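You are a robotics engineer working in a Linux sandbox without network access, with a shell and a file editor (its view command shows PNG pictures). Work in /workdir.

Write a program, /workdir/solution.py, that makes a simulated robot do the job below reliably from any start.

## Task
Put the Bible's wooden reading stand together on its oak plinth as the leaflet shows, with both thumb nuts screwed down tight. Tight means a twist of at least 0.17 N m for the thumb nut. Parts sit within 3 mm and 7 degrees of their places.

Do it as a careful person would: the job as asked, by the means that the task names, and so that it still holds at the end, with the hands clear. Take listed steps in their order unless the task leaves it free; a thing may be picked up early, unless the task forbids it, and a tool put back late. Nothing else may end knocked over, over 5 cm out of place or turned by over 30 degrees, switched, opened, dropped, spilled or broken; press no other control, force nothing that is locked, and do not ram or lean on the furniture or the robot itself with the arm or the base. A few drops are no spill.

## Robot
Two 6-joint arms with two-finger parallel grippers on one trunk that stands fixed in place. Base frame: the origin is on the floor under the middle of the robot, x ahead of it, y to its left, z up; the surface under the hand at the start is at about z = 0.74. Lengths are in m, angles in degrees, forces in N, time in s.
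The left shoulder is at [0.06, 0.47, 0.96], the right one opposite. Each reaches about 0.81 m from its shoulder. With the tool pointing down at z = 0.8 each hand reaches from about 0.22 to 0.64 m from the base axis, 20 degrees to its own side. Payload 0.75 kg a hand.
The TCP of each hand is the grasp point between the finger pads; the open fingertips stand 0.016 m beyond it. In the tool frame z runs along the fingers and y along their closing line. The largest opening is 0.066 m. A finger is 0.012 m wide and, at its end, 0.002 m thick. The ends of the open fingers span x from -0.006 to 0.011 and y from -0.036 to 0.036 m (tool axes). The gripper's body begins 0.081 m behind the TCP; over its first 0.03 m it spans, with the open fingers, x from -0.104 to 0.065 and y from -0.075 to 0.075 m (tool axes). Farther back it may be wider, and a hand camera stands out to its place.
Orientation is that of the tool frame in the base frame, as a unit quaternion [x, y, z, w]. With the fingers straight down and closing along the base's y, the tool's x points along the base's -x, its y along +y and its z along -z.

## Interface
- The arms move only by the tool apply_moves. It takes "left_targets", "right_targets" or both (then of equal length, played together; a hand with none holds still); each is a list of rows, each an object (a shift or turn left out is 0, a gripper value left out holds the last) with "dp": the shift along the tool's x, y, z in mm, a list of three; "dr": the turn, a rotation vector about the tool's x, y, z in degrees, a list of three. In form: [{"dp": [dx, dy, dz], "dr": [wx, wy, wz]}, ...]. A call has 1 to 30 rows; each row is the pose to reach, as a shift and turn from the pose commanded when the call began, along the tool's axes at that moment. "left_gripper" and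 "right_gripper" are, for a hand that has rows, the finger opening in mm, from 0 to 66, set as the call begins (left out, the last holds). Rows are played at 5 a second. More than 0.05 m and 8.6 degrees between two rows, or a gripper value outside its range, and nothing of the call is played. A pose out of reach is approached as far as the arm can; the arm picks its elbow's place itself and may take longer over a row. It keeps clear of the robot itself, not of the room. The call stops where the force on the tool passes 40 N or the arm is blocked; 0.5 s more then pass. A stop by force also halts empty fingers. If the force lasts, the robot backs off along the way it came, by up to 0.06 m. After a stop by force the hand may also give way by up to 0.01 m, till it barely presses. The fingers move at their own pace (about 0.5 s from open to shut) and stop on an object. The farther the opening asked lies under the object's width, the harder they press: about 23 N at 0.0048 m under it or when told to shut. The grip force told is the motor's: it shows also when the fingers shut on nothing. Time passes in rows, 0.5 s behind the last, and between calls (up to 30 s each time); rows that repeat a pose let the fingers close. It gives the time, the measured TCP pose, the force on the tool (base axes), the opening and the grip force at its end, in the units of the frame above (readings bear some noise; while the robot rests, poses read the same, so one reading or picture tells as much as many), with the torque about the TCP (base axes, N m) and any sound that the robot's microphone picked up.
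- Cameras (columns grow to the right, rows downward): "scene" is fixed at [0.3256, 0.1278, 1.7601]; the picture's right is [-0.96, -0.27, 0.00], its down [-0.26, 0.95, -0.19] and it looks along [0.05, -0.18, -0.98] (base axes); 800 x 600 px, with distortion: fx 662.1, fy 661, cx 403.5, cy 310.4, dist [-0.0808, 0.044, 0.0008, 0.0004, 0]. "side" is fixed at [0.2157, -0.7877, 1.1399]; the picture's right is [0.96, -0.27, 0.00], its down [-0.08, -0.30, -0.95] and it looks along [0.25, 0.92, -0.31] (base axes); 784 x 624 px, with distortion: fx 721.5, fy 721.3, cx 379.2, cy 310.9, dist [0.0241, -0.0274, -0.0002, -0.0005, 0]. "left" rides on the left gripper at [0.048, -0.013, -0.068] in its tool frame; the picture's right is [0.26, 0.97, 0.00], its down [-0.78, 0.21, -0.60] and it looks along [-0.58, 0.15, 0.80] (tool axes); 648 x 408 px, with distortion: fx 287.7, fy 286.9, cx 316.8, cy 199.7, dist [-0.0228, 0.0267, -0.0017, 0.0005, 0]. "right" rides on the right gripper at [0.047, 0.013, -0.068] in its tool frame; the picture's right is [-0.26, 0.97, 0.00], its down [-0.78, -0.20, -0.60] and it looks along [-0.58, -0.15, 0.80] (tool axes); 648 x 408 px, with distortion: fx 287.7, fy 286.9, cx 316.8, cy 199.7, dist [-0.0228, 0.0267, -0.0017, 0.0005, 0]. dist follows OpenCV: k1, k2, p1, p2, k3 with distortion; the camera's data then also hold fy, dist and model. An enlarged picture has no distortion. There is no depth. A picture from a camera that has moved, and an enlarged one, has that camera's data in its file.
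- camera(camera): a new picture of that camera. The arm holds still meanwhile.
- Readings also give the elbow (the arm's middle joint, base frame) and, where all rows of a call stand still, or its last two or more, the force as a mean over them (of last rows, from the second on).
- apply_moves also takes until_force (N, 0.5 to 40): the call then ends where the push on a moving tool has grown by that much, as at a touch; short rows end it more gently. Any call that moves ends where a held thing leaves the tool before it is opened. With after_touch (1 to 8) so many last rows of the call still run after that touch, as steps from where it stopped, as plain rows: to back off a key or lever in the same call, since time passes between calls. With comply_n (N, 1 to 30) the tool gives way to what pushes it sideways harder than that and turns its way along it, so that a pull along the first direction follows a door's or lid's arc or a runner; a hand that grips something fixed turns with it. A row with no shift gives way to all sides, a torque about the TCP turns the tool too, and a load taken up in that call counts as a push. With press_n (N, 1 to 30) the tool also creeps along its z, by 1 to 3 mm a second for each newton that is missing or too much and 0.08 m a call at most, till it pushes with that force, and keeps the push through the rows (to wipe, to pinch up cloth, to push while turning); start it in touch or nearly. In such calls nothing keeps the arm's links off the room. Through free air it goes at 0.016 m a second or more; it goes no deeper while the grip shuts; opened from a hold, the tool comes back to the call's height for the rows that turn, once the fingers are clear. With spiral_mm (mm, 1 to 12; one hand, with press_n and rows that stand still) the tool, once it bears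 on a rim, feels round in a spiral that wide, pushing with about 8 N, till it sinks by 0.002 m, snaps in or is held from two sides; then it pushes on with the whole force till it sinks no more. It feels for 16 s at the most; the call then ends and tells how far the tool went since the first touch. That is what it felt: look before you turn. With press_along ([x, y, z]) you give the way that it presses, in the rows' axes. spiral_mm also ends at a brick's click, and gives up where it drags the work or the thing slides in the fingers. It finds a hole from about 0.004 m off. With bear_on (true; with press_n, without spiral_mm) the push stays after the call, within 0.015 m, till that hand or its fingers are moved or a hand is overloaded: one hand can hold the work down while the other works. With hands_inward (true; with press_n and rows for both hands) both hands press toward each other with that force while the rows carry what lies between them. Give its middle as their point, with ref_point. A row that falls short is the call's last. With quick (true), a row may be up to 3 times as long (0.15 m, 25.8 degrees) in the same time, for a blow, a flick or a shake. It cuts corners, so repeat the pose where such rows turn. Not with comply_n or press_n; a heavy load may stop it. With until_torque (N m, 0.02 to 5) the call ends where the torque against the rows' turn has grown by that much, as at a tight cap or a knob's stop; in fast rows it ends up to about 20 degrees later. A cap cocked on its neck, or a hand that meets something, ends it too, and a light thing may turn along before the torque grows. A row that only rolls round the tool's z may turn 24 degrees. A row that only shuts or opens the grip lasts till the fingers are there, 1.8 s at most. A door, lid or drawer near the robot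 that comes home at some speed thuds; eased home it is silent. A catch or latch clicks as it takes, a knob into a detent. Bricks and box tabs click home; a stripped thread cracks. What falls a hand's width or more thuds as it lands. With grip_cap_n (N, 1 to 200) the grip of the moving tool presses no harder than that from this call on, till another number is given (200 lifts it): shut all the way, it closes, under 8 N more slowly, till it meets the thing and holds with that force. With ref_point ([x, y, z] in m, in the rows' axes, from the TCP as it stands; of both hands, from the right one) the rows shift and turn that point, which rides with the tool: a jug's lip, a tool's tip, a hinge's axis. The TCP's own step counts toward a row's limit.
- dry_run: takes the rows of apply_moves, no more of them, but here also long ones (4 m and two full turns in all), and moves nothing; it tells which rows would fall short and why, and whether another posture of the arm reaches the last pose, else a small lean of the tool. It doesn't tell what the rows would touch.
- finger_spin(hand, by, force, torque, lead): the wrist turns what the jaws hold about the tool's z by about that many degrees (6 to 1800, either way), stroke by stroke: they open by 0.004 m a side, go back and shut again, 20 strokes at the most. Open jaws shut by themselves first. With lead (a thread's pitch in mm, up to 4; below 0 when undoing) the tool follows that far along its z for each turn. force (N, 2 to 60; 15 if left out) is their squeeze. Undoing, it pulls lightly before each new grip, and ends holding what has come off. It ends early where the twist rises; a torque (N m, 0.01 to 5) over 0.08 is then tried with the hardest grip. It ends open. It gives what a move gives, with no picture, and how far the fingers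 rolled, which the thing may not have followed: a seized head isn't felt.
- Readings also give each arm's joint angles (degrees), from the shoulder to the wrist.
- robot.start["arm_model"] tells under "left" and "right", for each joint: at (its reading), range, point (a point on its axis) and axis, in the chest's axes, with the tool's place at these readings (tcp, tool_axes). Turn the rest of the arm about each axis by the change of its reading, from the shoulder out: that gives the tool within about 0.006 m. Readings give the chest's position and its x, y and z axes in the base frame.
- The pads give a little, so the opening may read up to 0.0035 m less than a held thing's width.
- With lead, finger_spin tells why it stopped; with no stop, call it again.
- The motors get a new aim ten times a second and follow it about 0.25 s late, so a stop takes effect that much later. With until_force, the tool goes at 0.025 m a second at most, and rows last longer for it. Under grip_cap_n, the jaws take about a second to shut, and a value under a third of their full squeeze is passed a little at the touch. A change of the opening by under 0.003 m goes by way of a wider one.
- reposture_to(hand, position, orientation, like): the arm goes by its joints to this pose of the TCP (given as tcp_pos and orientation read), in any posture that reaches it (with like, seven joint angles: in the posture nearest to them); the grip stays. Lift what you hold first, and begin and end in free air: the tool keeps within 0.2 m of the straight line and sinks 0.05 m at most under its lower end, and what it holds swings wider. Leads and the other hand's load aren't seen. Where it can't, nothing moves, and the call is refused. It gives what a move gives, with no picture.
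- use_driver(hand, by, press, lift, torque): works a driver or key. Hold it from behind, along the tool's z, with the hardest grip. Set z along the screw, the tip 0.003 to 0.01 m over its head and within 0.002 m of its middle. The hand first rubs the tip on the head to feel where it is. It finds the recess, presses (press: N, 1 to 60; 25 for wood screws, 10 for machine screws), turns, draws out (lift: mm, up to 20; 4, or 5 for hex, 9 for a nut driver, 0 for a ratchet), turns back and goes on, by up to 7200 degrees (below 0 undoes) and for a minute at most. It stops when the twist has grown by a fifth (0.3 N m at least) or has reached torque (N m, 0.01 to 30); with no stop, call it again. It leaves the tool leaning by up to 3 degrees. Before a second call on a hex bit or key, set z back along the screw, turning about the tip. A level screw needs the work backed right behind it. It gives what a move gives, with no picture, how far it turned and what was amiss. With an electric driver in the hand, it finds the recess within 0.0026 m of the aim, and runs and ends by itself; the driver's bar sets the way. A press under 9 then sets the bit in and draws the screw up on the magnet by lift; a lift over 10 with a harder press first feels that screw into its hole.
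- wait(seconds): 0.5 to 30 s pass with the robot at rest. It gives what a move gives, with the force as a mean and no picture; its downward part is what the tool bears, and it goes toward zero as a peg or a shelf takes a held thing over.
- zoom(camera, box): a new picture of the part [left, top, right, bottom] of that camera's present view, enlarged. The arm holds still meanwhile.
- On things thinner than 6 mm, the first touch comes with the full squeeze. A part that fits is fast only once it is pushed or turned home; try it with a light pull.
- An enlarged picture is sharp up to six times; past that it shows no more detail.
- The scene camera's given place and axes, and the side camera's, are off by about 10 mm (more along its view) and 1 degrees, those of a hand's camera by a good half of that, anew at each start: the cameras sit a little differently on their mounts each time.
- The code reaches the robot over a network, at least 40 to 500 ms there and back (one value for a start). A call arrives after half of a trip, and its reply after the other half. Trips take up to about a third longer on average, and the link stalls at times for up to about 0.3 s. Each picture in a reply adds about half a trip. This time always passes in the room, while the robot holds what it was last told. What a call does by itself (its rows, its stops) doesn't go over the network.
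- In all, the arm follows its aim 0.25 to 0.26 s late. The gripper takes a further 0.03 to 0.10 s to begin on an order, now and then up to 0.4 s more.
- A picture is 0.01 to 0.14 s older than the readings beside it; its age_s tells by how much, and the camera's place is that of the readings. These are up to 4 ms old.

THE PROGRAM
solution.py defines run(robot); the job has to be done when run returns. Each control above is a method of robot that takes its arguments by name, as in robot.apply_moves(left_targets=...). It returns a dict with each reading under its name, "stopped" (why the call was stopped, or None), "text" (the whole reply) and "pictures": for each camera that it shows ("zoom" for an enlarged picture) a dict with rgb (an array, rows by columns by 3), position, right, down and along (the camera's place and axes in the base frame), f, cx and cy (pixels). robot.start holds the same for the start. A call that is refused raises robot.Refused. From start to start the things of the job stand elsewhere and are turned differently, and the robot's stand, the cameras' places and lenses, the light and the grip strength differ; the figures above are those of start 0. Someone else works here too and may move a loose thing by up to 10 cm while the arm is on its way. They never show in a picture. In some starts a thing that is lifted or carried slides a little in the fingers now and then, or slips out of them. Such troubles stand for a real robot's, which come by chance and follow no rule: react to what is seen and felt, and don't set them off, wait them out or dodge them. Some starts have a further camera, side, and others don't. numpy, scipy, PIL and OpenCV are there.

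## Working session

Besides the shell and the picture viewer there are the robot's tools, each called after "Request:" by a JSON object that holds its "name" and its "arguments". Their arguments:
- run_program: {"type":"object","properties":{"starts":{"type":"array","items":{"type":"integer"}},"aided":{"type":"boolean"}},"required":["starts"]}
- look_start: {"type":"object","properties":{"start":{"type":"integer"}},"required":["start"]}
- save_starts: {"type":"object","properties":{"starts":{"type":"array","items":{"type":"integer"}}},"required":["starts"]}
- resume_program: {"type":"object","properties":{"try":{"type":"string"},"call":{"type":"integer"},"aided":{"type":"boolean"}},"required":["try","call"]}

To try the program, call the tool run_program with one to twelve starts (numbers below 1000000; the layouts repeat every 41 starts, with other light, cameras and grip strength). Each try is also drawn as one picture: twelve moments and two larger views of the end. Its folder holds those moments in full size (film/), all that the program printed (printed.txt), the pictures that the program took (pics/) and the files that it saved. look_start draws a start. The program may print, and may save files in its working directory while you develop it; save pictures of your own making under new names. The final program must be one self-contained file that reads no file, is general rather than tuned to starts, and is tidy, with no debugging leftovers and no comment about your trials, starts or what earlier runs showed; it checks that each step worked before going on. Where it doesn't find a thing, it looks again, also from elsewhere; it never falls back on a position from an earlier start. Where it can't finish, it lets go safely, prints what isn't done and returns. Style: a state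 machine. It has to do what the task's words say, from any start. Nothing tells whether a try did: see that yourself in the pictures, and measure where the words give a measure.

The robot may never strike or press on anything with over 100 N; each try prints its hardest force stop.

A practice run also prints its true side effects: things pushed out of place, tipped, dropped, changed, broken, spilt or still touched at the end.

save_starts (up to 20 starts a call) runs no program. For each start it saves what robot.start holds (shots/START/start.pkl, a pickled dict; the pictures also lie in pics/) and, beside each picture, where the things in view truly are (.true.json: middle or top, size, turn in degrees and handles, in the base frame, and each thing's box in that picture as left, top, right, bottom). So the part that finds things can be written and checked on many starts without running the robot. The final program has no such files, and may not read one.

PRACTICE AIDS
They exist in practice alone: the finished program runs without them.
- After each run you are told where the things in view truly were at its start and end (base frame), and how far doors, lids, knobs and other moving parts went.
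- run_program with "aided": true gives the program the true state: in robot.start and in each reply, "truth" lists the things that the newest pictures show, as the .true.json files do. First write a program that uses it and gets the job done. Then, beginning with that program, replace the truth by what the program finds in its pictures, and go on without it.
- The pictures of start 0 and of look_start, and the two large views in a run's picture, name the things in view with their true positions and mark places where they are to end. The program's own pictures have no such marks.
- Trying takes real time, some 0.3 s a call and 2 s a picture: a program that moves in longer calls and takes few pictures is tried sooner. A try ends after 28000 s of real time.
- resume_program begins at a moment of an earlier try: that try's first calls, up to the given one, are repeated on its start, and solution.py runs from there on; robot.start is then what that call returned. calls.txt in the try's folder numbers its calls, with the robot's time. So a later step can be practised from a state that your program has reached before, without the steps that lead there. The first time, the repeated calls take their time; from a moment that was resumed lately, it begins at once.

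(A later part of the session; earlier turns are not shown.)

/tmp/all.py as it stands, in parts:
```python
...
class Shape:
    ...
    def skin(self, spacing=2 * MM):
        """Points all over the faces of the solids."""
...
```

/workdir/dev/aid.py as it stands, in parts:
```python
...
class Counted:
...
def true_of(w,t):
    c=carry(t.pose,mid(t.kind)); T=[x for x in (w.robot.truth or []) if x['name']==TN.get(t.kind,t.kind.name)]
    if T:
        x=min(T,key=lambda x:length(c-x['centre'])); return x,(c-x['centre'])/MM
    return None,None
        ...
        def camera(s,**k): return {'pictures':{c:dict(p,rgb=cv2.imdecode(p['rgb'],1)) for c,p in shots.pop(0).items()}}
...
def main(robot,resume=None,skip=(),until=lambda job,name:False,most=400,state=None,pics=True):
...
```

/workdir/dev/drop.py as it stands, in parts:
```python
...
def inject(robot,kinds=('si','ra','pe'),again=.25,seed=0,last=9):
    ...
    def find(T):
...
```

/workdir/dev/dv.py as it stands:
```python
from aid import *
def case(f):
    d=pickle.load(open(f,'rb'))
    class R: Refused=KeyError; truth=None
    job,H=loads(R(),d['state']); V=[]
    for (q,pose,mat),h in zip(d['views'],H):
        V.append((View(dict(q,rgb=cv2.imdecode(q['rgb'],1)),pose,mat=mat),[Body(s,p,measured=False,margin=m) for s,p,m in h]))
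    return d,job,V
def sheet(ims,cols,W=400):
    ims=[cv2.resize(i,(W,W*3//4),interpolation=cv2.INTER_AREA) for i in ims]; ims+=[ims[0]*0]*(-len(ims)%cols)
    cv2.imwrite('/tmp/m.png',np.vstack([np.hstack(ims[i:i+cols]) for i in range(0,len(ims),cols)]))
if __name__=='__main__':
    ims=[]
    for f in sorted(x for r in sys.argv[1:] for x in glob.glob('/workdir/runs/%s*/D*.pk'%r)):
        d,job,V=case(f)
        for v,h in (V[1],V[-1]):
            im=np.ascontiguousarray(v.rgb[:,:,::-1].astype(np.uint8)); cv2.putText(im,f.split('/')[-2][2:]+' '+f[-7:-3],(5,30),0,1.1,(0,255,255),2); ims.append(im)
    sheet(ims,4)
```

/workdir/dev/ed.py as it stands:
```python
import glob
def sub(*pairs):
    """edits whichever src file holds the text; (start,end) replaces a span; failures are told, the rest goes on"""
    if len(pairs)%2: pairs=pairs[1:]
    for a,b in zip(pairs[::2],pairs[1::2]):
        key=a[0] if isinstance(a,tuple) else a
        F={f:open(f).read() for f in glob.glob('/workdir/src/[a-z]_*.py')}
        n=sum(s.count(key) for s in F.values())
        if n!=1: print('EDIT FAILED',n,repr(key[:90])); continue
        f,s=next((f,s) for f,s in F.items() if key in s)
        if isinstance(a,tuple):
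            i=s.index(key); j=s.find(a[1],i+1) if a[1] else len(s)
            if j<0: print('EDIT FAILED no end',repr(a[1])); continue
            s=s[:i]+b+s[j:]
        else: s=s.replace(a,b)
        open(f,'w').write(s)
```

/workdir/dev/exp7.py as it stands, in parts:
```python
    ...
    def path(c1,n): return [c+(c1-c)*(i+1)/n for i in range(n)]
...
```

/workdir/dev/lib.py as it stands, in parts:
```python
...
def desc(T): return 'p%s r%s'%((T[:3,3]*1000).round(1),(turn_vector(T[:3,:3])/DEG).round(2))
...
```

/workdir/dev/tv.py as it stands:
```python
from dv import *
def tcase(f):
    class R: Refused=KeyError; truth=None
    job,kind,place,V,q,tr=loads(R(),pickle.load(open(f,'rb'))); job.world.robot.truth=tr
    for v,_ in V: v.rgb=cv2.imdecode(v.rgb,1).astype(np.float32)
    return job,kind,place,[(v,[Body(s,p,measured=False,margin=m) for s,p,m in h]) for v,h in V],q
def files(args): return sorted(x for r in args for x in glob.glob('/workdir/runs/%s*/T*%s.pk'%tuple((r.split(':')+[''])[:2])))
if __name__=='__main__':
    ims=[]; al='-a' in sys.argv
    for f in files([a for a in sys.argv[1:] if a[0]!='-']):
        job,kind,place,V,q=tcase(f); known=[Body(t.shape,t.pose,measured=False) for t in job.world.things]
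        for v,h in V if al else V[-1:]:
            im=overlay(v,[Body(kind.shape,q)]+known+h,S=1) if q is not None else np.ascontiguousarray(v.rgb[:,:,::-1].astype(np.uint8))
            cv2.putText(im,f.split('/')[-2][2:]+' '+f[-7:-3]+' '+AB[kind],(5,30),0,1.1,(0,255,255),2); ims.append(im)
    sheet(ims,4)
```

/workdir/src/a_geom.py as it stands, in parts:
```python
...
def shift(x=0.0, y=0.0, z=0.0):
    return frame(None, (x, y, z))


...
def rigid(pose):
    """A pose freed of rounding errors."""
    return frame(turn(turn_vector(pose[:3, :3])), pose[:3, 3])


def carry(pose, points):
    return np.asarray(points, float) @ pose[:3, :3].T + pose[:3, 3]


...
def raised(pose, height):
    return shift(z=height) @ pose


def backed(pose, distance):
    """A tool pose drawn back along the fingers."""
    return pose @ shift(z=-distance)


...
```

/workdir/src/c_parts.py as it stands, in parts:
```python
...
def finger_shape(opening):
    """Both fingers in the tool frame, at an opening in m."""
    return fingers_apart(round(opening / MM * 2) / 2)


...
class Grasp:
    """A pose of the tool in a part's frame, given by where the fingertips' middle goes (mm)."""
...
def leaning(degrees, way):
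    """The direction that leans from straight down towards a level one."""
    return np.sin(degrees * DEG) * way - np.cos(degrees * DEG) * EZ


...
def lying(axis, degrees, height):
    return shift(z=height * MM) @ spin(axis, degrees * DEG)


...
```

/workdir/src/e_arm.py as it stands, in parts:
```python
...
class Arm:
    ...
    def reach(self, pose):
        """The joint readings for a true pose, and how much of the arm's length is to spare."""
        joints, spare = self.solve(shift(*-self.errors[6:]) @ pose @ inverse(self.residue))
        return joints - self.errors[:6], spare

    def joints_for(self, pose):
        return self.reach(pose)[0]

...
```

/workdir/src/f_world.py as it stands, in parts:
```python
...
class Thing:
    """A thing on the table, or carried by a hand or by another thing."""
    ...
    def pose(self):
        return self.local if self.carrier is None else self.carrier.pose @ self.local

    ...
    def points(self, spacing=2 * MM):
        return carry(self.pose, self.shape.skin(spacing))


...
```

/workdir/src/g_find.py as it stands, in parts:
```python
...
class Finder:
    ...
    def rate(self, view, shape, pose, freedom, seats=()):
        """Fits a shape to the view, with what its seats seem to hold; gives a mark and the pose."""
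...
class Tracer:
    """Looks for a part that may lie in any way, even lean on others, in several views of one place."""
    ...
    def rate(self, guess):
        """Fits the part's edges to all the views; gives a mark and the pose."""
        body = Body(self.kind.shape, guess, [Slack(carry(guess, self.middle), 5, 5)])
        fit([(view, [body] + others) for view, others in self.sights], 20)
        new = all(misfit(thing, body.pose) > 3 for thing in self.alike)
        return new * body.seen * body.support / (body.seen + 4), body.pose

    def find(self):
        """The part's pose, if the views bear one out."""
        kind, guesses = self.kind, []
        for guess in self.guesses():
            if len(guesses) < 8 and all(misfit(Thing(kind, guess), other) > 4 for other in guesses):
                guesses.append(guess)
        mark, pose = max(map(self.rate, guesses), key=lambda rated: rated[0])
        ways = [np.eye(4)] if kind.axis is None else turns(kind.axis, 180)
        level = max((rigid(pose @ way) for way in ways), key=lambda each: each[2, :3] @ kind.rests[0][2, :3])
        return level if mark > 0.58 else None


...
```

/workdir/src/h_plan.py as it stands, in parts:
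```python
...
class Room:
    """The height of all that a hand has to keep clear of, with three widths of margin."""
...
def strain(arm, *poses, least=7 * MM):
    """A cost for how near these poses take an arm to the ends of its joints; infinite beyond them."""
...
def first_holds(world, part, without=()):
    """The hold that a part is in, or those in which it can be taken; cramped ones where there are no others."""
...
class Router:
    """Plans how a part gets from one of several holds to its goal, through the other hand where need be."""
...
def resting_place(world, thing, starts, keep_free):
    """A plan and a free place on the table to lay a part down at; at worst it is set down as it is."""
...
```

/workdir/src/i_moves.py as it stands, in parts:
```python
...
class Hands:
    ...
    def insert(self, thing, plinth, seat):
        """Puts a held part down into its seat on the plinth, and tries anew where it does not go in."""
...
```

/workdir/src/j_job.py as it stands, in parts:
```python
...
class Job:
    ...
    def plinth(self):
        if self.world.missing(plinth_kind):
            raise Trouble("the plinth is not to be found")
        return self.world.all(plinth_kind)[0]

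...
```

View /tmp/m.png

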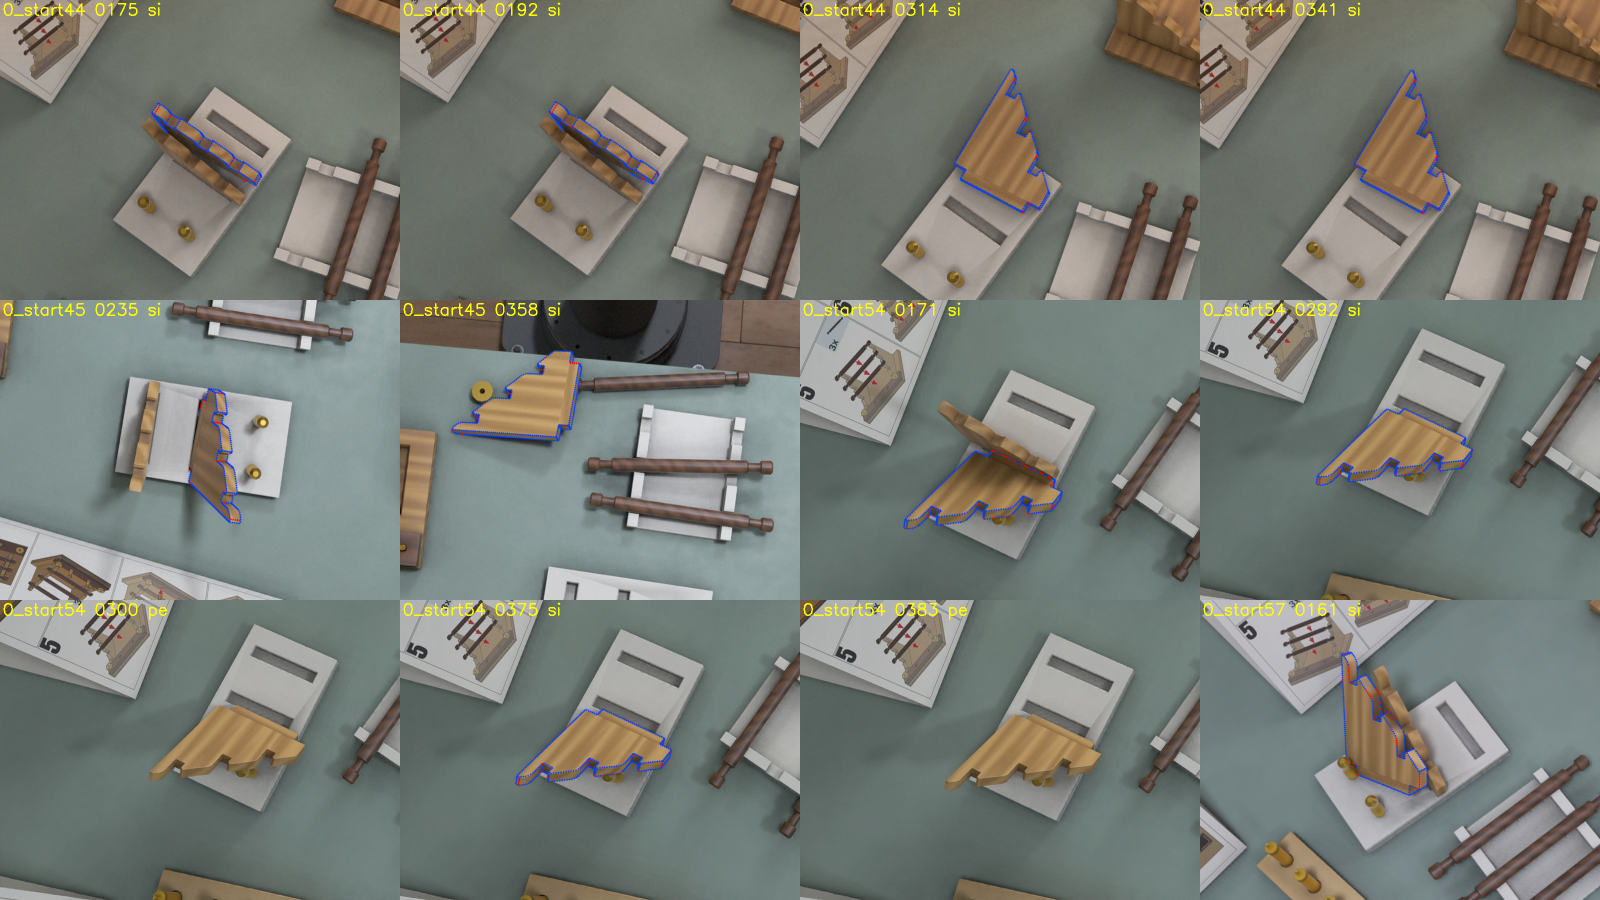

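```bash
cd /workdir/dev; cat > t21.py <<'EOF'
from tv import *
for f in files([a for a in sys.argv[1:] if a[0]!='-']):
    job,kind,place,V,q=tcase(f); w=job.world
    if q is None: print(f[14:],'not found'); continue
    p=w.add(kind,q); t0=time.time(); print(f[14:],AB[kind],'at',p.points().mean(0).round(3),'tilt %.0f'%(np.arccos(q[2,2])/DEG))
    for part in [t for t in w.all(kind) if t not in job.seated.values()]:
        S=first_holds(w,part); step=min(k for k in range(10) if STEPS[k][0] is kind and k not in job.seated)
        o='   %s starts %d %s'%('*' if part is p else ' ',len(S),[hd(h) for h in S[:2]])
        if S:
            plan=Router(w,part,job.plinth.pose@STEPS[step][1]).plan(S,2)
            o+=' plan %s'%(plan and ('%.1f'%plan.cost,hd(plan.hold),plan.taker and hd(plan.taker)),)
            if not plan:
                plan,spot=resting_place(w,part,S,job.keep_free); o+=' rest %s'%(plan and ('%.1f'%plan.cost,spot[:2,3].round(2)),)
        print(o,'%.0fs'%(time.time()-t0),flush=True)
EOF
./py t21.py 040_start44:175 040_start44:314 040_start45 040_start52:202 040_start54:171 040_start54:292 040_start57
```

```text
040_start44/T0175.pk si at [0.586 0.064 0.808] tilt 0
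     starts 0 [] 1s
   * starts 0 [] 1s
040_start44/T0314.pk si at [0.582 0.005 0.773] tilt 90
   * starts 0 [] 0s
040_start45/T0235.pk si at [0.619 0.057 0.797] tilt 21
     starts 3 ['l[0 -10 66 t59 c3.6]', 'l[0 -12 52 t59 c3.9]'] plan ('5.6', 'l[0 -10 66 t59 c3.6]', 'r[0 22 74 t11 c2.0]') 0s
   * starts 52 ['l[0 15 55 t36 c2.4]', 'l[0 -9 66 t36 c2.6]'] plan ('5.1', 'l[0 -13 52 t36 c2.8]', 'r[0 44 98 t11 c2.2]') 1s
040_start45/T0358.pk si at [ 0.351 -0.08   0.759] tilt 103
   * starts 1 ['r[-5 32 87 t110 c5.6]'] plan ('9.0', 'r[-5 32 87 t110 c5.6]', 'l[0 15 35 t132 c2.9]') 1s
040_start52/T0202.pk si at [ 0.538 -0.158  0.744] tilt 90
     starts 65 ['l[0 15 55 t24 c0.7]', 'l[0 15 55 t36 c1.0]'] plan ('4.6', 'l[0 -10 66 t59 c2.4]', 'r[0 41 75 t0 c2.2]') 0s
   * starts 0 [] 0s
040_start54/T0171.pk si at [0.611 0.232 0.794] tilt 50
     starts 52 ['l[0 15 55 t24 c0.7]', 'l[0 22 74 t24 c1.1]'] plan ('4.5', 'l[0 -10 66 t59 c2.8]', 'r[0 22 74 t11 c1.7]') 0s
   * starts 0 [] 0s
040_start54/T0292.pk si at [0.611 0.232 0.795] tilt 49
   * starts 0 [] 0s
040_start57/T0161.pk si at [0.589 0.12  0.805] tilt 44
     starts 0 [] 0s
   * starts 0 [] 0s
```

```bash
cd /workdir/dev; cat > /tmp/e.py <<'EOF'
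from ed import sub
sub('''                grasps.append(Grasp(tips, way, sign * EY, 44.3, 4 + abs(tilt) / 20, room=3))
    kept, lens''','''                grasps.append(Grasp(tips, way, sign * EY, 44.3, 4 + abs(tilt) / 20, room=3))
    return clear_of_side(grasps)


def spare_side_grasps():
    """Grasps by the tips of the teeth, and from the foot to the first tooth of a side that lies flat."""
    grasps = [Grasp((0, y, z) + 5 * leaning(tilt, EY), leaning(tilt, EY), sign * EX, 12, 5 + abs(y - 10) / 20)
              for y, z in ((-39, 42), (-6, 76), (28, 110), (50, 128)) for tilt in range(-60, 85, 12) for sign in (1, -1)]
    for face, sign, tilt in itertools.product((1, -1), (1, -1), range(-36, 37, 12)):
        way = face * np.cos(tilt * DEG) * EX + np.sin(tilt * DEG) * EY
        tips = (face * (3.5 - abs(tilt) / 14), -36 + tilt / 14, 25.65)
        grasps.append(Grasp(tips, way, sign * EZ, 51.3, 5 + abs(tilt) / 20))
    return clear_of_side(grasps)


def clear_of_side(grasps):
    """Those grasps that keep a side off the gripper's body and camera."""
    kept, lens''')
sub('''                 rests=[lying(EY, way, 6) @ shift(z=-0.06) for way in (90, -90)] + [np.eye(4)])''','''                 rests=[lying(EY, way, 6) @ shift(z=-0.06) for way in (90, -90)] + [np.eye(4)],
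                 spare_grasps=spare_side_grasps())''')
sub('''    found = []
    for i, k in np.argwhere(near & (tools[..., 2, 2] < -0.4) & (np.abs(tools[..., 2, 1]) < 0.6)):''','''    found, slant = [], 0.88 if kind.axis is None else 0.6
    for i, k in np.argwhere(near & (tools[..., 2, 2] < -0.4) & (np.abs(tools[..., 2, 1]) < slant)):''')
sub('''(fallen or self.troubles % 2 == 0)''','''(fallen or self.troubles > 1)''')
EOF
./py /tmp/e.py; ./py t21.py 040_start44:175 040_start44:314 040_start45 040_start52:202 040_start54:171 040_start54:292 040_start57
```

```text
040_start44/T0175.pk si at [0.586 0.064 0.808] tilt 0
     starts 0 [] 0s
   * starts 10 ['l[0 -7 78 t36 c6.0]', 'l[0 -7 78 t36 c6.0]'] plan ('9.3', 'l[0 -41 43 t59 c8.0]', 'r[0 22 74 t0 c1.4]') 1s
040_start44/T0314.pk si at [0.582 0.005 0.773] tilt 90
   * starts 4 ['l[-5 -38 25 t90 c7.0]', 'l[-5 -38 25 t90 c7.2]'] plan ('8.3', 'l[-5 -38 25 t90 c7.0]', 'r[0 14 55 t11 c1.3]') 0s
040_start45/T0235.pk si at [0.619 0.057 0.797] tilt 21
     starts 3 ['l[0 -10 66 t59 c3.6]', 'l[0 -12 52 t59 c3.9]'] plan ('5.6', 'l[0 -10 66 t59 c3.6]', 'r[0 22 74 t11 c2.0]') 0s
   * starts 52 ['l[0 15 55 t36 c2.4]', 'l[0 -9 66 t36 c2.6]'] plan ('5.1', 'l[0 -13 52 t36 c2.8]', 'r[0 44 98 t11 c2.2]') 0s
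040_start45/T0358.pk si at [ 0.351 -0.08   0.759] tilt 103
   * starts 1 ['r[-5 32 87 t110 c5.6]'] plan ('9.0', 'r[-5 32 87 t110 c5.6]', 'l[0 15 35 t132 c2.9]') 1s
040_start52/T0202.pk si at [ 0.538 -0.158  0.744] tilt 90
     starts 65 ['l[0 15 55 t24 c0.7]', 'l[0 15 55 t36 c1.0]'] plan ('4.6', 'l[0 -10 66 t59 c2.4]', 'r[0 41 75 t0 c2.2]') 0s
   * starts 0 [] 0s
040_start54/T0171.pk si at [0.611 0.232 0.794] tilt 50
     starts 52 ['l[0 15 55 t24 c0.7]', 'l[0 22 74 t24 c1.1]'] plan ('4.5', 'l[0 -10 66 t59 c2.8]', 'r[0 22 74 t11 c1.7]') 0s
   * starts 0 [] 0s
040_start54/T0292.pk si at [0.611 0.232 0.795] tilt 49
   * starts 0 [] 0s
040_start57/T0161.pk si at [0.589 0.12  0.805] tilt 44
     starts 12 ['l[0 26 112 t36 c6.4]', 'l[0 25 112 t48 c6.6]'] plan None rest ('16.0', array([ 0.32, -0.11])) 2s
   * starts 0 [] 2s
```

```bash
cd /workdir/dev; cat > t22.py <<'EOF'
from tv import *
from collections import Counter
for f in files(sys.argv[1:]):
    job,kind,place,V,q=tcase(f); w=job.world; p=w.add(kind,q); first_holds(w,p); room=Room(w,without=[p]); print(f[14:],desc(q), 'x',q[:3,0].round(2),'z',q[:3,2].round(2))
    for arm in w.arms:
        C=Counter(); best=[]
        for way in kind.alike:
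          for g in kind.cramped_grasps:
            t=q@way@g.pose
            if t[2,2]>-.15: continue
            sp=min(arm.reach(x)[1] for x in (t,raised(t,.037),backed(t,.06)))
            r='dir' if t[2,2]>-.4 or abs(t[2,1])>.88 else ''
            if sp<7*MM: r+='far'
            elif strain(arm,t,raised(t,.037),backed(t,.06))==np.inf: r+='joint'
            fg=min(room.gap(carry(backed(t,b),finger_shape(g.opening).skin(6*MM)),FINE) for b in(0,.02,.05)); pg=min(room.gap(carry(backed(t,b),PALM.skin(12*MM)),NEAR) for b in(0,.02,.05))
            if fg<1.2*MM: r+='fing'
            if pg<NEAR: r+='palm'
            C[r]+=1
            if len(r)<=5: best.append((r,hd(Hold(0,arm,g,0)),'spare %.0f fing %.0f palm %.0f tz %.2f'%(sp/MM,fg/MM,pg/MM,t[2,2]),(arm.joints_for(t)/DEG).round(),sp))
        print(' ',arm.name,dict(C))
        for r in set(b[0] for b in best):
            for b in sorted((b for b in best if b[0]==r),key=lambda b:-b[-1])[:2]: print('     ',*b[:-1])
print(LOWEST/DEG,HIGHEST/DEG)
EOF
./py t22.py 040_start52:202 040_start54:292 040_start57
```

```text
040_start52/T0202.pk p[ 499.1 -190.6  743.7] r[-93.74 -49.15 -94.52] x [-0.01 -0.    1.  ] z [0.57 0.82 0.01]
  left {'farfing': 22, 'farfingpalm': 2}
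  right {'farfing': 7, 'fing': 15, 'fingpalm': 1, 'farfingpalm': 1}
      fing r[5 32 86 t130 c0.0] spare 95 fing 0 palm 13 tz -0.76 [ 26.  52.  77.  51.  25. -72.]
      fing r[5 -38 25 t90 c0.0] spare 88 fing -0 palm 38 tz -0.81 [ 49.  52.  74. -45.  59. 111.]
040_start54/T0292.pk p[589.1 198.7 762.8] r[-43.87 -34.77 -95.99] x [-0.15 -0.64  0.76] z [0.17 0.74 0.65]
  left {'palm': 61, 'dirpalm': 22, 'dirjointfingpalm': 4, 'fingpalm': 40, 'dirjointpalm': 5, 'dirfingpalm': 20, 'dirfarfingpalm': 1, 'dirfarpalm': 10, 'dirfar': 17, 'far': 57, 'farpalm': 10, 'farfingpalm': 2, 'farfing': 7, 'fing': 5}
      far l[5 32 89 t50 c0.0] spare -24 fing 36 palm 106 tz -1.00 [21. 72. 12. -6. 97. 95.]
      far l[5 32 89 t50 c0.0] spare -25 fing 36 palm 106 tz -1.00 [ 22.  72.  12.  -5.  97. -84.]
      fing l[5 -38 25 t90 c0.0] spare 123 fing -2 palm 17 tz -0.61 [ 43.  48.  86. -75.  53.  63.]
      fing l[5 -37 25 t90 c0.0] spare 87 fing -2 palm 31 tz -0.69 [  43.   52.   74.  -58.   63. -133.]
      palm l[0 -41 44 t48 c0.0] spare 216 fing 19 palm -59 tz -0.44 [ 15.  41. 112. 127.  43.  78.]
      palm l[0 -41 44 t48 c0.0] spare 214 fing 19 palm -58 tz -0.44 [  14.   41.  111.  128.   43. -102.]
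  right {'farpalm': 71, 'dirfarpalm': 37, 'dirfarfingpalm': 25, 'farfingpalm': 42, 'dirfar': 17, 'far': 57, 'farfing': 12}
      far r[5 32 87 t110 c0.0] spare -162 fing 34 palm 51 tz -0.49 [ 43.  81.  11.  53.  39. -50.]
      far r[4 32 88 t90 c0.0] spare -199 fing 32 palm 55 tz -0.76 [ 44.  77.  11.  32.  55. 146.]
040_start57/T0161.pk p[556.6 144.6 773.7] r[ 10.74  46.13 -77.74] x [-0.   -0.79 -0.61] z [ 0.4  -0.56  0.72]
  left {'farfingpalm': 72, 'farfing': 87, 'fing': 7, 'fingpalm': 7, 'dirfingpalm': 16, 'jointfing': 6, 'jointfingpalm': 7, 'dirfarfingpalm': 26, 'dirjointfingpalm': 3, 'dirjointfing': 1, 'farpalm': 13, 'far': 7, 'dirfing': 8, 'dirfarfing': 2}
      far l[0 47 130 t48 c0.0] spare -138 fing 5 palm 34 tz -0.72 [ 44.  75.  11. -42. 100.  33.]
      far l[0 48 130 t36 c0.0] spare -180 fing 27 palm 47 tz -0.78 [  43.   75.   11.  -36.  110. -147.]
      fing l[0 -38 30 t72 c0.0] spare 48 fing -19 palm 31 tz -0.53 [ 53.  60.  57. -62.  71.  66.]
      fing l[0 -41 42 t72 c0.0] spare 45 fing -14 palm 11 tz -0.53 [  53.   60.   56.  -61.   72. -115.]
  right {'farfingpalm': 85, 'farfing': 87, 'jointfing': 8, 'jointfingpalm': 1, 'dirfarfingpalm': 44, 'dirfarfing': 9, 'farpalm': 13, 'far': 7, 'fing': 5, 'dirjointfing': 2, 'dirjointfingpalm': 1}
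      far r[0 47 130 t48 c0.0] spare -59 fing 5 palm 34 tz -0.72 [39. 75. 12. 12. 49. 46.]
      far r[0 48 130 t36 c0.0] spare -85 fing 27 palm 47 tz -0.78 [  37.   74.   12.   22.   60. -141.]
      fing r[0 -41 42 t72 c0.0] spare 26 fing -15 palm 41 tz -0.53 [ 56.  65.  46. -59.  26. 119.]
      fing r[0 -41 42 t72 c0.0] spare 23 fing -14 palm 11 tz -0.53 [ 57.  66.  43. -57.  28. -63.]
[-175. -104.    2. -175. -105. -175.] [175.  70. 178. 175. 126. 175.]
```

```bash
cd /workdir/dev; cat > /tmp/e.py <<'EOF'
from ed import sub
sub('''        level = max((rigid(pose @ way) for way in ways), key=lambda each: each[2, :3] @ kind.rests[0][2, :3])
        return level if mark > 0.58 else None
''','''        pose = max((rigid(pose @ way) for way in ways), key=lambda each: each[2, :3] @ kind.rests[0][2, :3])
        gap = carry(pose, kind.shape.skin())[:, 2].min() - TABLE
        return raised(pose, -gap if gap < 3 * MM else 0) if mark > 0.58 else None
''')
EOF
./py /tmp/e.py
cat > ../solution.py <<'EOF'
import sys; sys.path.insert(0,'/workdir/dev')
from drop import *
def run(robot):
    main(robot,skip=(1,2),until=inject(robot,kinds=('ra','pe'),again=0),most=600)
EOF
```

```text
(no output)
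```

Request:
{"name": "run_program", "arguments": {"starts": [58,59,60,61], "aided": true}}

```text
start 58: the program ran to its end; ended at 1282 s after 746 calls; force stops 0; side effects: st rail1 on the floor; picture: runs/041_start58/film.png
truly, at the start (base frame, m): oak plinth middle [0.582, -0.107, 0.762], turned -87.0 degrees; notched side middle [0.616, 0.132, 0.816], turned -85.0 degrees; page peg middle [0.581, 0.194, 0.775], turned -85.0 degrees; notched side middle [0.621, 0.072, 0.816], turned -85.0 degrees; page peg middle [0.637, 0.199, 0.775], turned -85.0 degrees; round rail middle [0.313, -0.034, 0.748], turned -82.0 degrees; round rail middle [0.412, 0.169, 0.76], turned -93.0 degrees; round rail middle [0.46, 0.166, 0.76], turned -93.0 degrees; ledge bar middle [0.424, -0.118, 0.747], turned -94.0 degrees; thumb nut middle [0.316, -0.212, 0.747], turned 137.0 degrees; thumb nut middle [0.318, -0.164, 0.747], turned 87.0 degrees; rail cradle middle [0.412, 0.169, 0.75], turned -93.0 degrees; bronze altar middle [0.353, 0.359, 0.758], turned -97.0 degrees; wash basin middle [0.427, 0.359, 0.757], turned -90.0 degrees; basin rest middle [0.427, 0.359, 0.747], turned -90.0 degrees; pillar middle [0.504, 0.359, 0.786], turned -90.0 degrees
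truly, at the end (base frame, m): oak plinth middle [0.435, -0.242, 0.762], turned -88.0 degrees; notched side middle [0.454, -0.156, 0.817], turned -88.0 degrees; page peg middle [0.581, 0.195, 0.775], turned -85.0 degrees; notched side middle [0.459, -0.326, 0.817], turned -88.0 degrees; page peg middle [0.637, 0.2, 0.775], turned -85.0 degrees; round rail middle [0.427, -0.242, 0.795], turned 92.0 degrees; round rail middle [-0.248, -0.179, 0.008], turned -12.0 degrees; round rail middle [0.461, -0.24, 0.829], turned 92.0 degrees; ledge bar middle [0.377, -0.243, 0.766], turned -88.0 degrees; thumb nut middle [0.456, -0.499, 0.747], turned 166.0 degrees; thumb nut middle [0.393, -0.501, 0.747], turned 57.0 degrees; bread table middle [0.39, 0.56, 0.758], turned -94.0 degrees; lampstand middle [0.39, 0.49, 0.767], turned -84.0 degrees; basin foot middle [0.39, 0.425, 0.754], turned -90.0 degrees; bronze altar middle [0.353, 0.359, 0.758], turned -97.0 degrees; tabernacle base middle [0.545, 0.587, 0.749], turned -90.0 degrees
DROP ra #333 insert: Trouble: the round rail has left the right hand
 [0.13 0.16 0.13] False DROP ra #431 insert: Trouble: the round rail has left the right hand
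 [0.48 0.41] False DROP ra #531 insert: Trouble: the round rail has left the right hand
 [0.35 0.24] False #587 choose: Trouble: the round rail is not to be found
 [0.38 0.24] False #640 choose: Trouble: the round rail is not to be found
 [0.22 0.28 0.24] False #693 choose: Trouble: the round rail is not to be found
 [0.19 0.24 0.33 0.23] False #746 choose: Trouble: the round rail is not to be found
HALT == #746 1281s/1262s recover ra

start 59: the program ran to its end; ended at 1253 s after 692 calls; force stops 0; side effects: none; picture: runs/041_start59/film.png
truly, at the start (base frame, m): oak plinth middle [0.552, -0.153, 0.762], turned -88.0 degrees; notched side middle [0.605, 0.154, 0.816], turned -75.0 degrees; page peg middle [0.56, 0.209, 0.775], turned -75.0 degrees; notched side middle [0.62, 0.095, 0.816], turned -75.0 degrees; page peg middle [0.615, 0.223, 0.775], turned -75.0 degrees; round rail middle [0.481, 0.289, 0.748], turned -180.0 degrees; round rail middle [0.327, 0.084, 0.748], turned -83.0 degrees; round rail middle [0.48, 0.126, 0.76], turned -95.0 degrees; ledge bar middle [0.412, -0.098, 0.747], turned -97.0 degrees; thumb nut middle [0.327, -0.148, 0.747], turned 93.0 degrees; thumb nut middle [0.316, 0.006, 0.747], turned -80.0 degrees; rail cradle middle [0.432, 0.13, 0.75], turned -95.0 degrees; bronze altar middle [0.353, 0.359, 0.758], turned -97.0 degrees; wash basin middle [0.427, 0.359, 0.757], turned -90.0 degrees; pillar middle [0.504, 0.359, 0.786], turned -90.0 degrees; basin rest middle [0.427, 0.359, 0.747], turned -90.0 degrees
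truly, at the end (base frame, m): oak plinth middle [0.437, -0.227, 0.762], turned -91.0 degrees; notched side middle [0.46, -0.143, 0.817], turned -91.0 degrees; page peg middle [0.381, -0.184, 0.79], turned -133.0 degrees; notched side middle [0.457, -0.313, 0.817], turned -91.0 degrees; page peg middle [0.378, -0.268, 0.79], turned -77.0 degrees; round rail middle [0.497, -0.229, 0.863], turned -91.0 degrees; round rail middle [0.464, -0.227, 0.829], turned -91.0 degrees; round rail middle [0.429, -0.228, 0.795], turned 89.0 degrees; ledge bar middle [0.379, -0.226, 0.766], turned -92.0 degrees; thumb nut middle [0.448, -0.5, 0.747], turned 93.0 degrees; thumb nut middle [0.316, 0.006, 0.747], turned -80.0 degrees; bread table middle [0.39, 0.56, 0.758], turned -94.0 degrees; lampstand middle [0.39, 0.49, 0.767], turned -84.0 degrees; basin foot middle [0.39, 0.425, 0.754], turned -90.0 degrees; bronze altar middle [0.353, 0.359, 0.758], turned -97.0 degrees; tabernacle base middle [0.545, 0.587, 0.749], turned -90.0 degrees
DROP ra #280 hand_over: Trouble: the round rail has left the left hand
traced 0.87 (array([-2., -7.,  0.]), 22) DROP ra #373 insert: Trouble: the round rail has left the right hand
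traced 0.87 (array([-3., -5.,  0.]), 1) DROP ra #454 hand_over: Trouble: the round rail has left the left hand
traced 0.79 (array([-0., -7.,  0.]), 18) DROP pe #549 insert: Trouble: the page peg has left the left hand
traced 0.87 (array([-4., -8.,  0.]), 0) DROP pe #621 hand_over: Trouble: the page peg has left the left hand
traced 0.78 (array([-1., -7., -0.]), 93) The reading stand is together.

start 60: the program ran to its end; ended at 1127 s after 687 calls; force stops 0; side effects: none; picture: runs/041_start60/film.png
truly, at the start (base frame, m): oak plinth middle [0.546, -0.107, 0.762], turned -96.0 degrees; notched side middle [0.544, 0.185, 0.816], turned -75.0 degrees; page peg middle [0.499, 0.24, 0.775], turned -75.0 degrees; notched side middle [0.56, 0.127, 0.816], turned -75.0 degrees; page peg middle [0.553, 0.255, 0.775], turned -75.0 degrees; round rail middle [0.326, 0.162, 0.76], turned -88.0 degrees; round rail middle [0.276, 0.157, 0.748], turned 89.0 degrees; round rail middle [0.421, 0.166, 0.76], turned -88.0 degrees; ledge bar middle [0.387, -0.202, 0.747], turned -86.0 degrees; thumb nut middle [0.281, -0.075, 0.747], turned 79.0 degrees; thumb nut middle [0.316, -0.179, 0.747], turned -162.0 degrees; pillar middle [0.454, 0.359, 0.786], turned -90.0 degrees; pillar middle [0.498, 0.359, 0.786], turned -90.0 degrees; rail cradle middle [0.374, 0.164, 0.75], turned -88.0 degrees; wash basin middle [0.377, 0.359, 0.757], turned -90.0 degrees; pillar middle [0.542, 0.359, 0.786], turned -90.0 degrees
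truly, at the end (base frame, m): oak plinth middle [0.438, -0.247, 0.762], turned -98.0 degrees; notched side middle [0.448, -0.334, 0.817], turned -97.0 degrees; page peg middle [0.508, -0.263, 0.765], turned 141.0 degrees; notched side middle [0.47, -0.165, 0.817], turned -98.0 degrees; page peg middle [0.552, 0.256, 0.775], turned -75.0 degrees; round rail middle [0.464, -0.249, 0.829], turned 82.0 degrees; round rail middle [0.498, -0.254, 0.863], turned 82.0 degrees; round rail middle [0.431, -0.245, 0.795], turned -98.0 degrees; ledge bar middle [0.381, -0.238, 0.766], turned 82.0 degrees; thumb nut middle [0.281, -0.075, 0.747], turned 79.0 degrees; thumb nut middle [0.316, -0.179, 0.747], turned -162.0 degrees; tin lid middle [0.565, -0.39, 0.749], turned 90.0 degrees; flask cap middle [0.565, -0.465, 0.748], turned 90.0 degrees; bread table middle [0.34, 0.56, 0.758], turned -94.0 degrees; juice flask middle [0.655, -0.465, 0.779], turned -90.0 degrees; lampstand middle [0.34, 0.49, 0.767], turned -84.0 degrees
DROP ra #256 hand_over: Trouble: the round rail has left the left hand
traced 0.88 (array([-12.,   1.,  -0.]), 22) DROP ra #351 insert: Trouble: the round rail has left the right hand
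traced 0.85 (array([-11.,   0.,   0.]), 29) DROP ra #443 insert: Trouble: the round rail has left the right hand
traced 0.74 (array([-10.,   1.,   0.]), 25) DROP pe #536 insert: Trouble: the page peg has left the right hand
 [0.38 0.39 0.52 0.53 0.4  0.51 0.41 0.51] False #579 unblock: Trouble: no hand can get at the page peg
 [0.2  0.17 0.15 0.12 0.21 0.19 0.16 0.19] False #615 unblock: Trouble: no hand can get at the page peg
 [0.13 0.19 0.2  0.19 0.19 0.16 0.14 0.18] False #651 unblock: Trouble: no hand can get at the page peg
 [0.16 0.17 0.19 0.18 0.15 0.16 0.11] False #687 unblock: Trouble: no hand can get at the page peg
HALT == #687 1126s/1199s recover pe

start 61: the program ran to its end; ended at 1577 s after 868 calls; force stops 0; side effects: none; picture: runs/041_start61/film.png
truly, at the start (base frame, m): oak plinth middle [0.526, -0.134, 0.762], turned -105.0 degrees; notched side middle [0.562, 0.13, 0.816], turned -94.0 degrees; page peg middle [0.537, 0.197, 0.775], turned -94.0 degrees; notched side middle [0.557, 0.07, 0.816], turned -94.0 degrees; page peg middle [0.593, 0.193, 0.775], turned -94.0 degrees; round rail middle [0.269, 0.181, 0.748], turned 91.0 degrees; round rail middle [0.399, 0.188, 0.76], turned -105.0 degrees; round rail middle [0.446, 0.176, 0.76], turned -105.0 degrees; ledge bar middle [0.356, -0.067, 0.747], turned -84.0 degrees; thumb nut middle [0.273, -0.141, 0.747], turned 106.0 degrees; thumb nut middle [0.276, -0.077, 0.747], turned 106.0 degrees; rail cradle middle [0.399, 0.188, 0.75], turned -105.0 degrees; bronze altar middle [0.303, 0.359, 0.758], turned -97.0 degrees; wash basin middle [0.377, 0.359, 0.757], turned -90.0 degrees; pillar middle [0.454, 0.359, 0.786], turned -90.0 degrees; basin rest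 middle [0.377, 0.359, 0.747], turned -90.0 degrees
truly, at the end (base frame, m): oak plinth middle [0.388, -0.194, 0.762], turned -105.0 degrees; notched side middle [0.387, -0.281, 0.817], turned -105.0 degrees; page peg middle [0.343, -0.139, 0.79], turned -10.0 degrees; notched side middle [0.43, -0.117, 0.817], turned -105.0 degrees; page peg middle [0.38, -0.138, 0.765], turned -165.0 degrees; round rail middle [0.446, -0.209, 0.863], turned 75.0 degrees; round rail middle [0.413, -0.2, 0.829], turned -105.0 degrees; round rail middle [0.381, -0.191, 0.795], turned -105.0 degrees; ledge bar middle [0.332, -0.179, 0.766], turned -105.0 degrees; thumb nut middle [0.273, -0.141, 0.747], turned 106.0 degrees; thumb nut middle [0.276, -0.077, 0.747], turned 106.0 degrees; bread table middle [0.34, 0.56, 0.758], turned -94.0 degrees; lampstand middle [0.34, 0.49, 0.767], turned -84.0 degrees; basin foot middle [0.34, 0.425, 0.754], turned -90.0 degrees; tabernacle base middle [0.495, 0.587, 0.749], turned -90.0 degrees; tin lid middle [0.565, -0.39, 0.749], turned 90.0 degrees
DROP ra #259 hand_over: Trouble: the round rail has left the left hand
traced 0.85 (array([-8., -1.,  1.]), 69) DROP ra #350 hand_over: Trouble: the round rail has left the left hand
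traced 0.87 (array([-7., -2., -1.]), 22) DROP ra #464 insert: Trouble: the round rail has left the right hand
traced 0.67 (array([-7., -3.,  1.]), 166) DROP pe #572 insert: Trouble: the page peg has left the left hand
 [0. 0. 0. 0. 0. 0.] False #626 insert: Trouble: the page peg has slid in the fingers
#688 pick: Trouble: the page peg has left the left hand
 [0. 0. 0. 0.] False DROP pe #738 insert: Trouble: the page peg has left the right hand
 [0.41 0.33 0.39 0.35 0.4  0.37 0.34 0.33] False #788 unblock: Trouble: no hand can get at the page peg
 [0.46 0.5  0.34 0.44 0.26 0.33 0.36 0.24] False #828 unblock: Trouble: no hand can get at the page peg
 [0.45 0.47 0.25 0.24 0.33 0.36 0.32 0.4 ] False #868 unblock: Trouble: no hand can get at the page peg
HALT == #868 1575s/1619s recover pe
```

```bash
cd /workdir/dev; ls ../runs/041_start6*/T*.pk | cut -c9- | tr '\n' ' '; grep -h TRACE ../runs/041_start6*/log.txt | grep " pe " | cut -c1-120; ./py tv.py -a $(ls ../runs/041_start60/T*.pk | sed -n 4p | sed 's/.*T0\(...\).pk/041_start60:\1/') $(ls ../runs/041_start61/T*.pk | sed -n '4p;6p' | sed 's/.*T0\(...\).pk/041_start61:\1/')
```

```text
041_start60/T0274.pk 041_start60/T0369.pk 041_start60/T0458.pk 041_start60/T0558.pk 041_start60/T0594.pk 041_start60/T0630.pk 041_start60/T0666.pk 041_start61/T0277.pk 041_start61/T0368.pk 041_start61/T0489.pk 041_start61/T0590.pk 041_start61/T0700.pk 041_start61/T0763.pk 041_start61/T0803.pk 041_start61/T0843.pk   TRACE #558 pe 6 views 13s marks [0.38 0.39 0.52 0.53 0.4  0.51 0.41 0.51] False
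  TRACE #594 pe 5 views 13s marks [0.2  0.17 0.15 0.12 0.21 0.19 0.16 0.19] False
  TRACE #630 pe 5 views 16s marks [0.13 0.19 0.2  0.19 0.19 0.16 0.14 0.18] False
  TRACE #666 pe 5 views 11s marks [0.16 0.17 0.19 0.18 0.15 0.16 0.11] False
  TRACE #590 pe 5 views 11s marks [0. 0. 0. 0. 0. 0.] False
  TRACE #700 pe 3 views 5s marks [0. 0. 0. 0.] False
  TRACE #763 pe 7 views 13s marks [0.41 0.33 0.39 0.35 0.4  0.37 0.34 0.33] False
  TRACE #803 pe 5 views 13s marks [0.46 0.5  0.34 0.44 0.26 0.33 0.36 0.24] False
  TRACE #843 pe 5 views 15s marks [0.45 0.47 0.25 0.24 0.33 0.36 0.32 0.4 ] False
```

View /tmp/m.png

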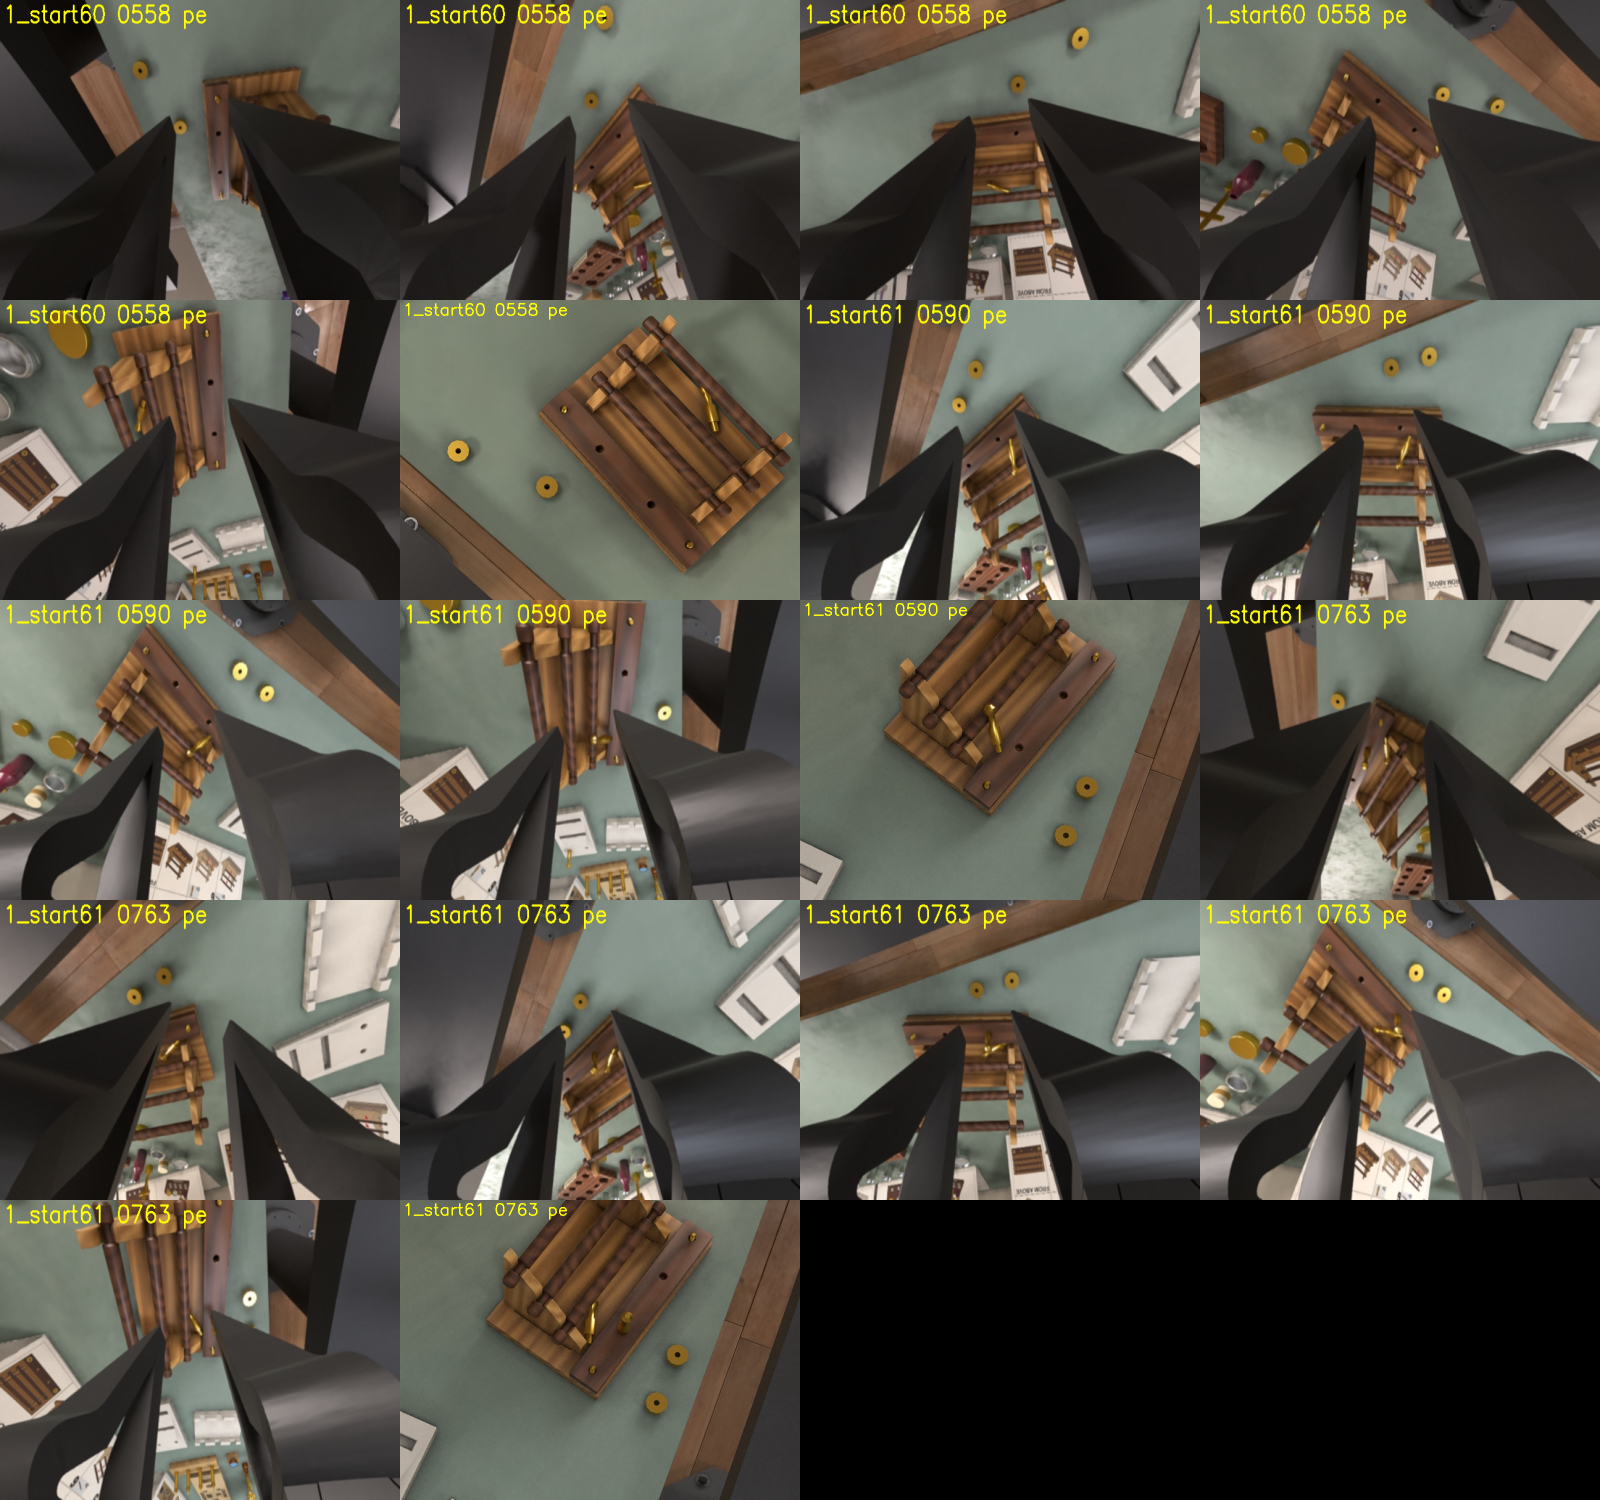

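```bash
cd /workdir/dev; cat > t23.py <<'EOF'
from tv import *
for f in files([a for a in sys.argv[1:] if a[0]!='-']):
    job,kind,place,V,q=tcase(f); w=job.world; T=Tracer(w,kind,place,V); t0=time.time()
    print(f[14:],AB[kind],place.round(3),[x['centre'] for x in w.robot.truth if x['name']==kind.name])
    R=[]; rate=T.rate; T.rate=lambda g:(R.append((g,*rate(g))),R[-1][1:])[1]
    q=T.find()
    for g,m,p in R[:8 if '-v' in sys.argv else 0]: print('   ',carry(g,mid(kind)).round(3),'%.2f'%m,carry(p,mid(kind)).round(3),p[:3,2 if kind is peg_kind else 0].round(2))
    print('  ->',np.round([r[1] for r in R],2),q is not None and true_of(w,Thing(kind,q))[1].round(),'%.0fs'%(time.time()-t0))
EOF
./py t23.py -v 041_start61:590 041_start61:763 041_start60:558
```

```text
041_start60/T0558.pk pe [ 0.374 -0.197  0.78 ] [[0.508, -0.263, 0.765], [0.552, 0.256, 0.775]]
    [ 0.502 -0.26   0.768] 0.53 [ 0.501 -0.26   0.764] [0.61 0.78 0.12]
    [ 0.504 -0.256  0.775] 0.39 [ 0.505 -0.254  0.776] [-0.4  -0.72 -0.57]
    [ 0.505 -0.257  0.77 ] 0.41 [ 0.502 -0.26   0.77 ] [-0.64 -0.76  0.11]
    [ 0.496 -0.266  0.771] 0.52 [ 0.498 -0.26   0.77 ] [0.47 0.76 0.45]
    [ 0.5   -0.259  0.781] 0.42 [ 0.502 -0.257  0.777] [-0.31 -0.65 -0.69]
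    [ 0.506 -0.258  0.763] 0.40 [ 0.502 -0.26   0.77 ] [-0.64 -0.76  0.14]
    [ 0.491 -0.274  0.761] 0.47 [ 0.494 -0.269  0.765] [0.68 0.6  0.42]
    [ 0.497 -0.265  0.774] 0.51 [ 0.499 -0.261  0.768] [0.3  0.52 0.8 ]
  -> [0.53 0.39 0.41 0.52 0.42 0.4  0.47 0.51] False 16s
041_start61/T0590.pk pe [ 0.378 -0.137  0.78 ] [[0.395, -0.153, 0.794], [0.593, 0.193, 0.775]]
    [ 0.368 -0.152  0.763] 0.00 [ 0.368 -0.152  0.763] [0.5  0.87 0.01]
    [ 0.363 -0.147  0.756] 0.11 [ 0.362 -0.145  0.757] [-0.75 -0.6  -0.29]
    [ 0.38  -0.114  0.759] 0.00 [ 0.38  -0.114  0.759] [0.1  0.99 0.05]
    [ 0.369 -0.142  0.757] 0.00 [ 0.369 -0.142  0.757] [-0.51 -0.85  0.11]
    [ 0.375 -0.129  0.759] 0.00 [ 0.375 -0.129  0.759] [-0.28 -0.96 -0.08]
    [ 0.363 -0.153  0.754] 0.00 [ 0.363 -0.153  0.754] [-0.56 -0.83  0.01]
    [ 0.375 -0.125  0.758] 0.00 [ 0.375 -0.125  0.758] [0.29 0.96 0.04]
    [ 0.365 -0.143  0.754] 0.00 [ 0.365 -0.143  0.754] [0.41 0.91 0.08]
  -> [0.   0.11 0.   0.   0.   0.   0.   0.  ] False 12s
041_start61/T0763.pk pe [ 0.356 -0.104  0.78 ] [[0.343, -0.139, 0.79], [0.38, -0.138, 0.765]]
    [ 0.376 -0.137  0.766] 0.42 [ 0.378 -0.142  0.765] [ 0.28 -0.96  0.02]
    [ 0.369 -0.117  0.765] 0.36 [ 0.373 -0.119  0.766] [ 0.46 -0.88  0.11]
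    [ 0.38  -0.147  0.76 ] 0.39 [ 0.383 -0.14   0.763] [-0.41  0.9   0.16]
    [ 0.362 -0.116  0.763] 0.38 [ 0.361 -0.105  0.763] [ 0.6  -0.79  0.12]
    [ 0.378 -0.143  0.767] 0.41 [ 0.378 -0.142  0.765] [ 0.27 -0.96 -0.03]
    [ 0.357 -0.118  0.759] 0.34 [ 0.357 -0.109  0.761] [ 0.81 -0.53  0.27]
    [ 0.367 -0.119  0.763] 0.39 [ 0.369 -0.117  0.762] [-0.46  0.87 -0.18]
    [ 0.364 -0.118  0.755] 0.30 [ 0.37  -0.12   0.752] [ 0.55 -0.72  0.42]
  -> [0.42 0.36 0.39 0.38 0.41 0.34 0.39 0.3 ] False 15s
```

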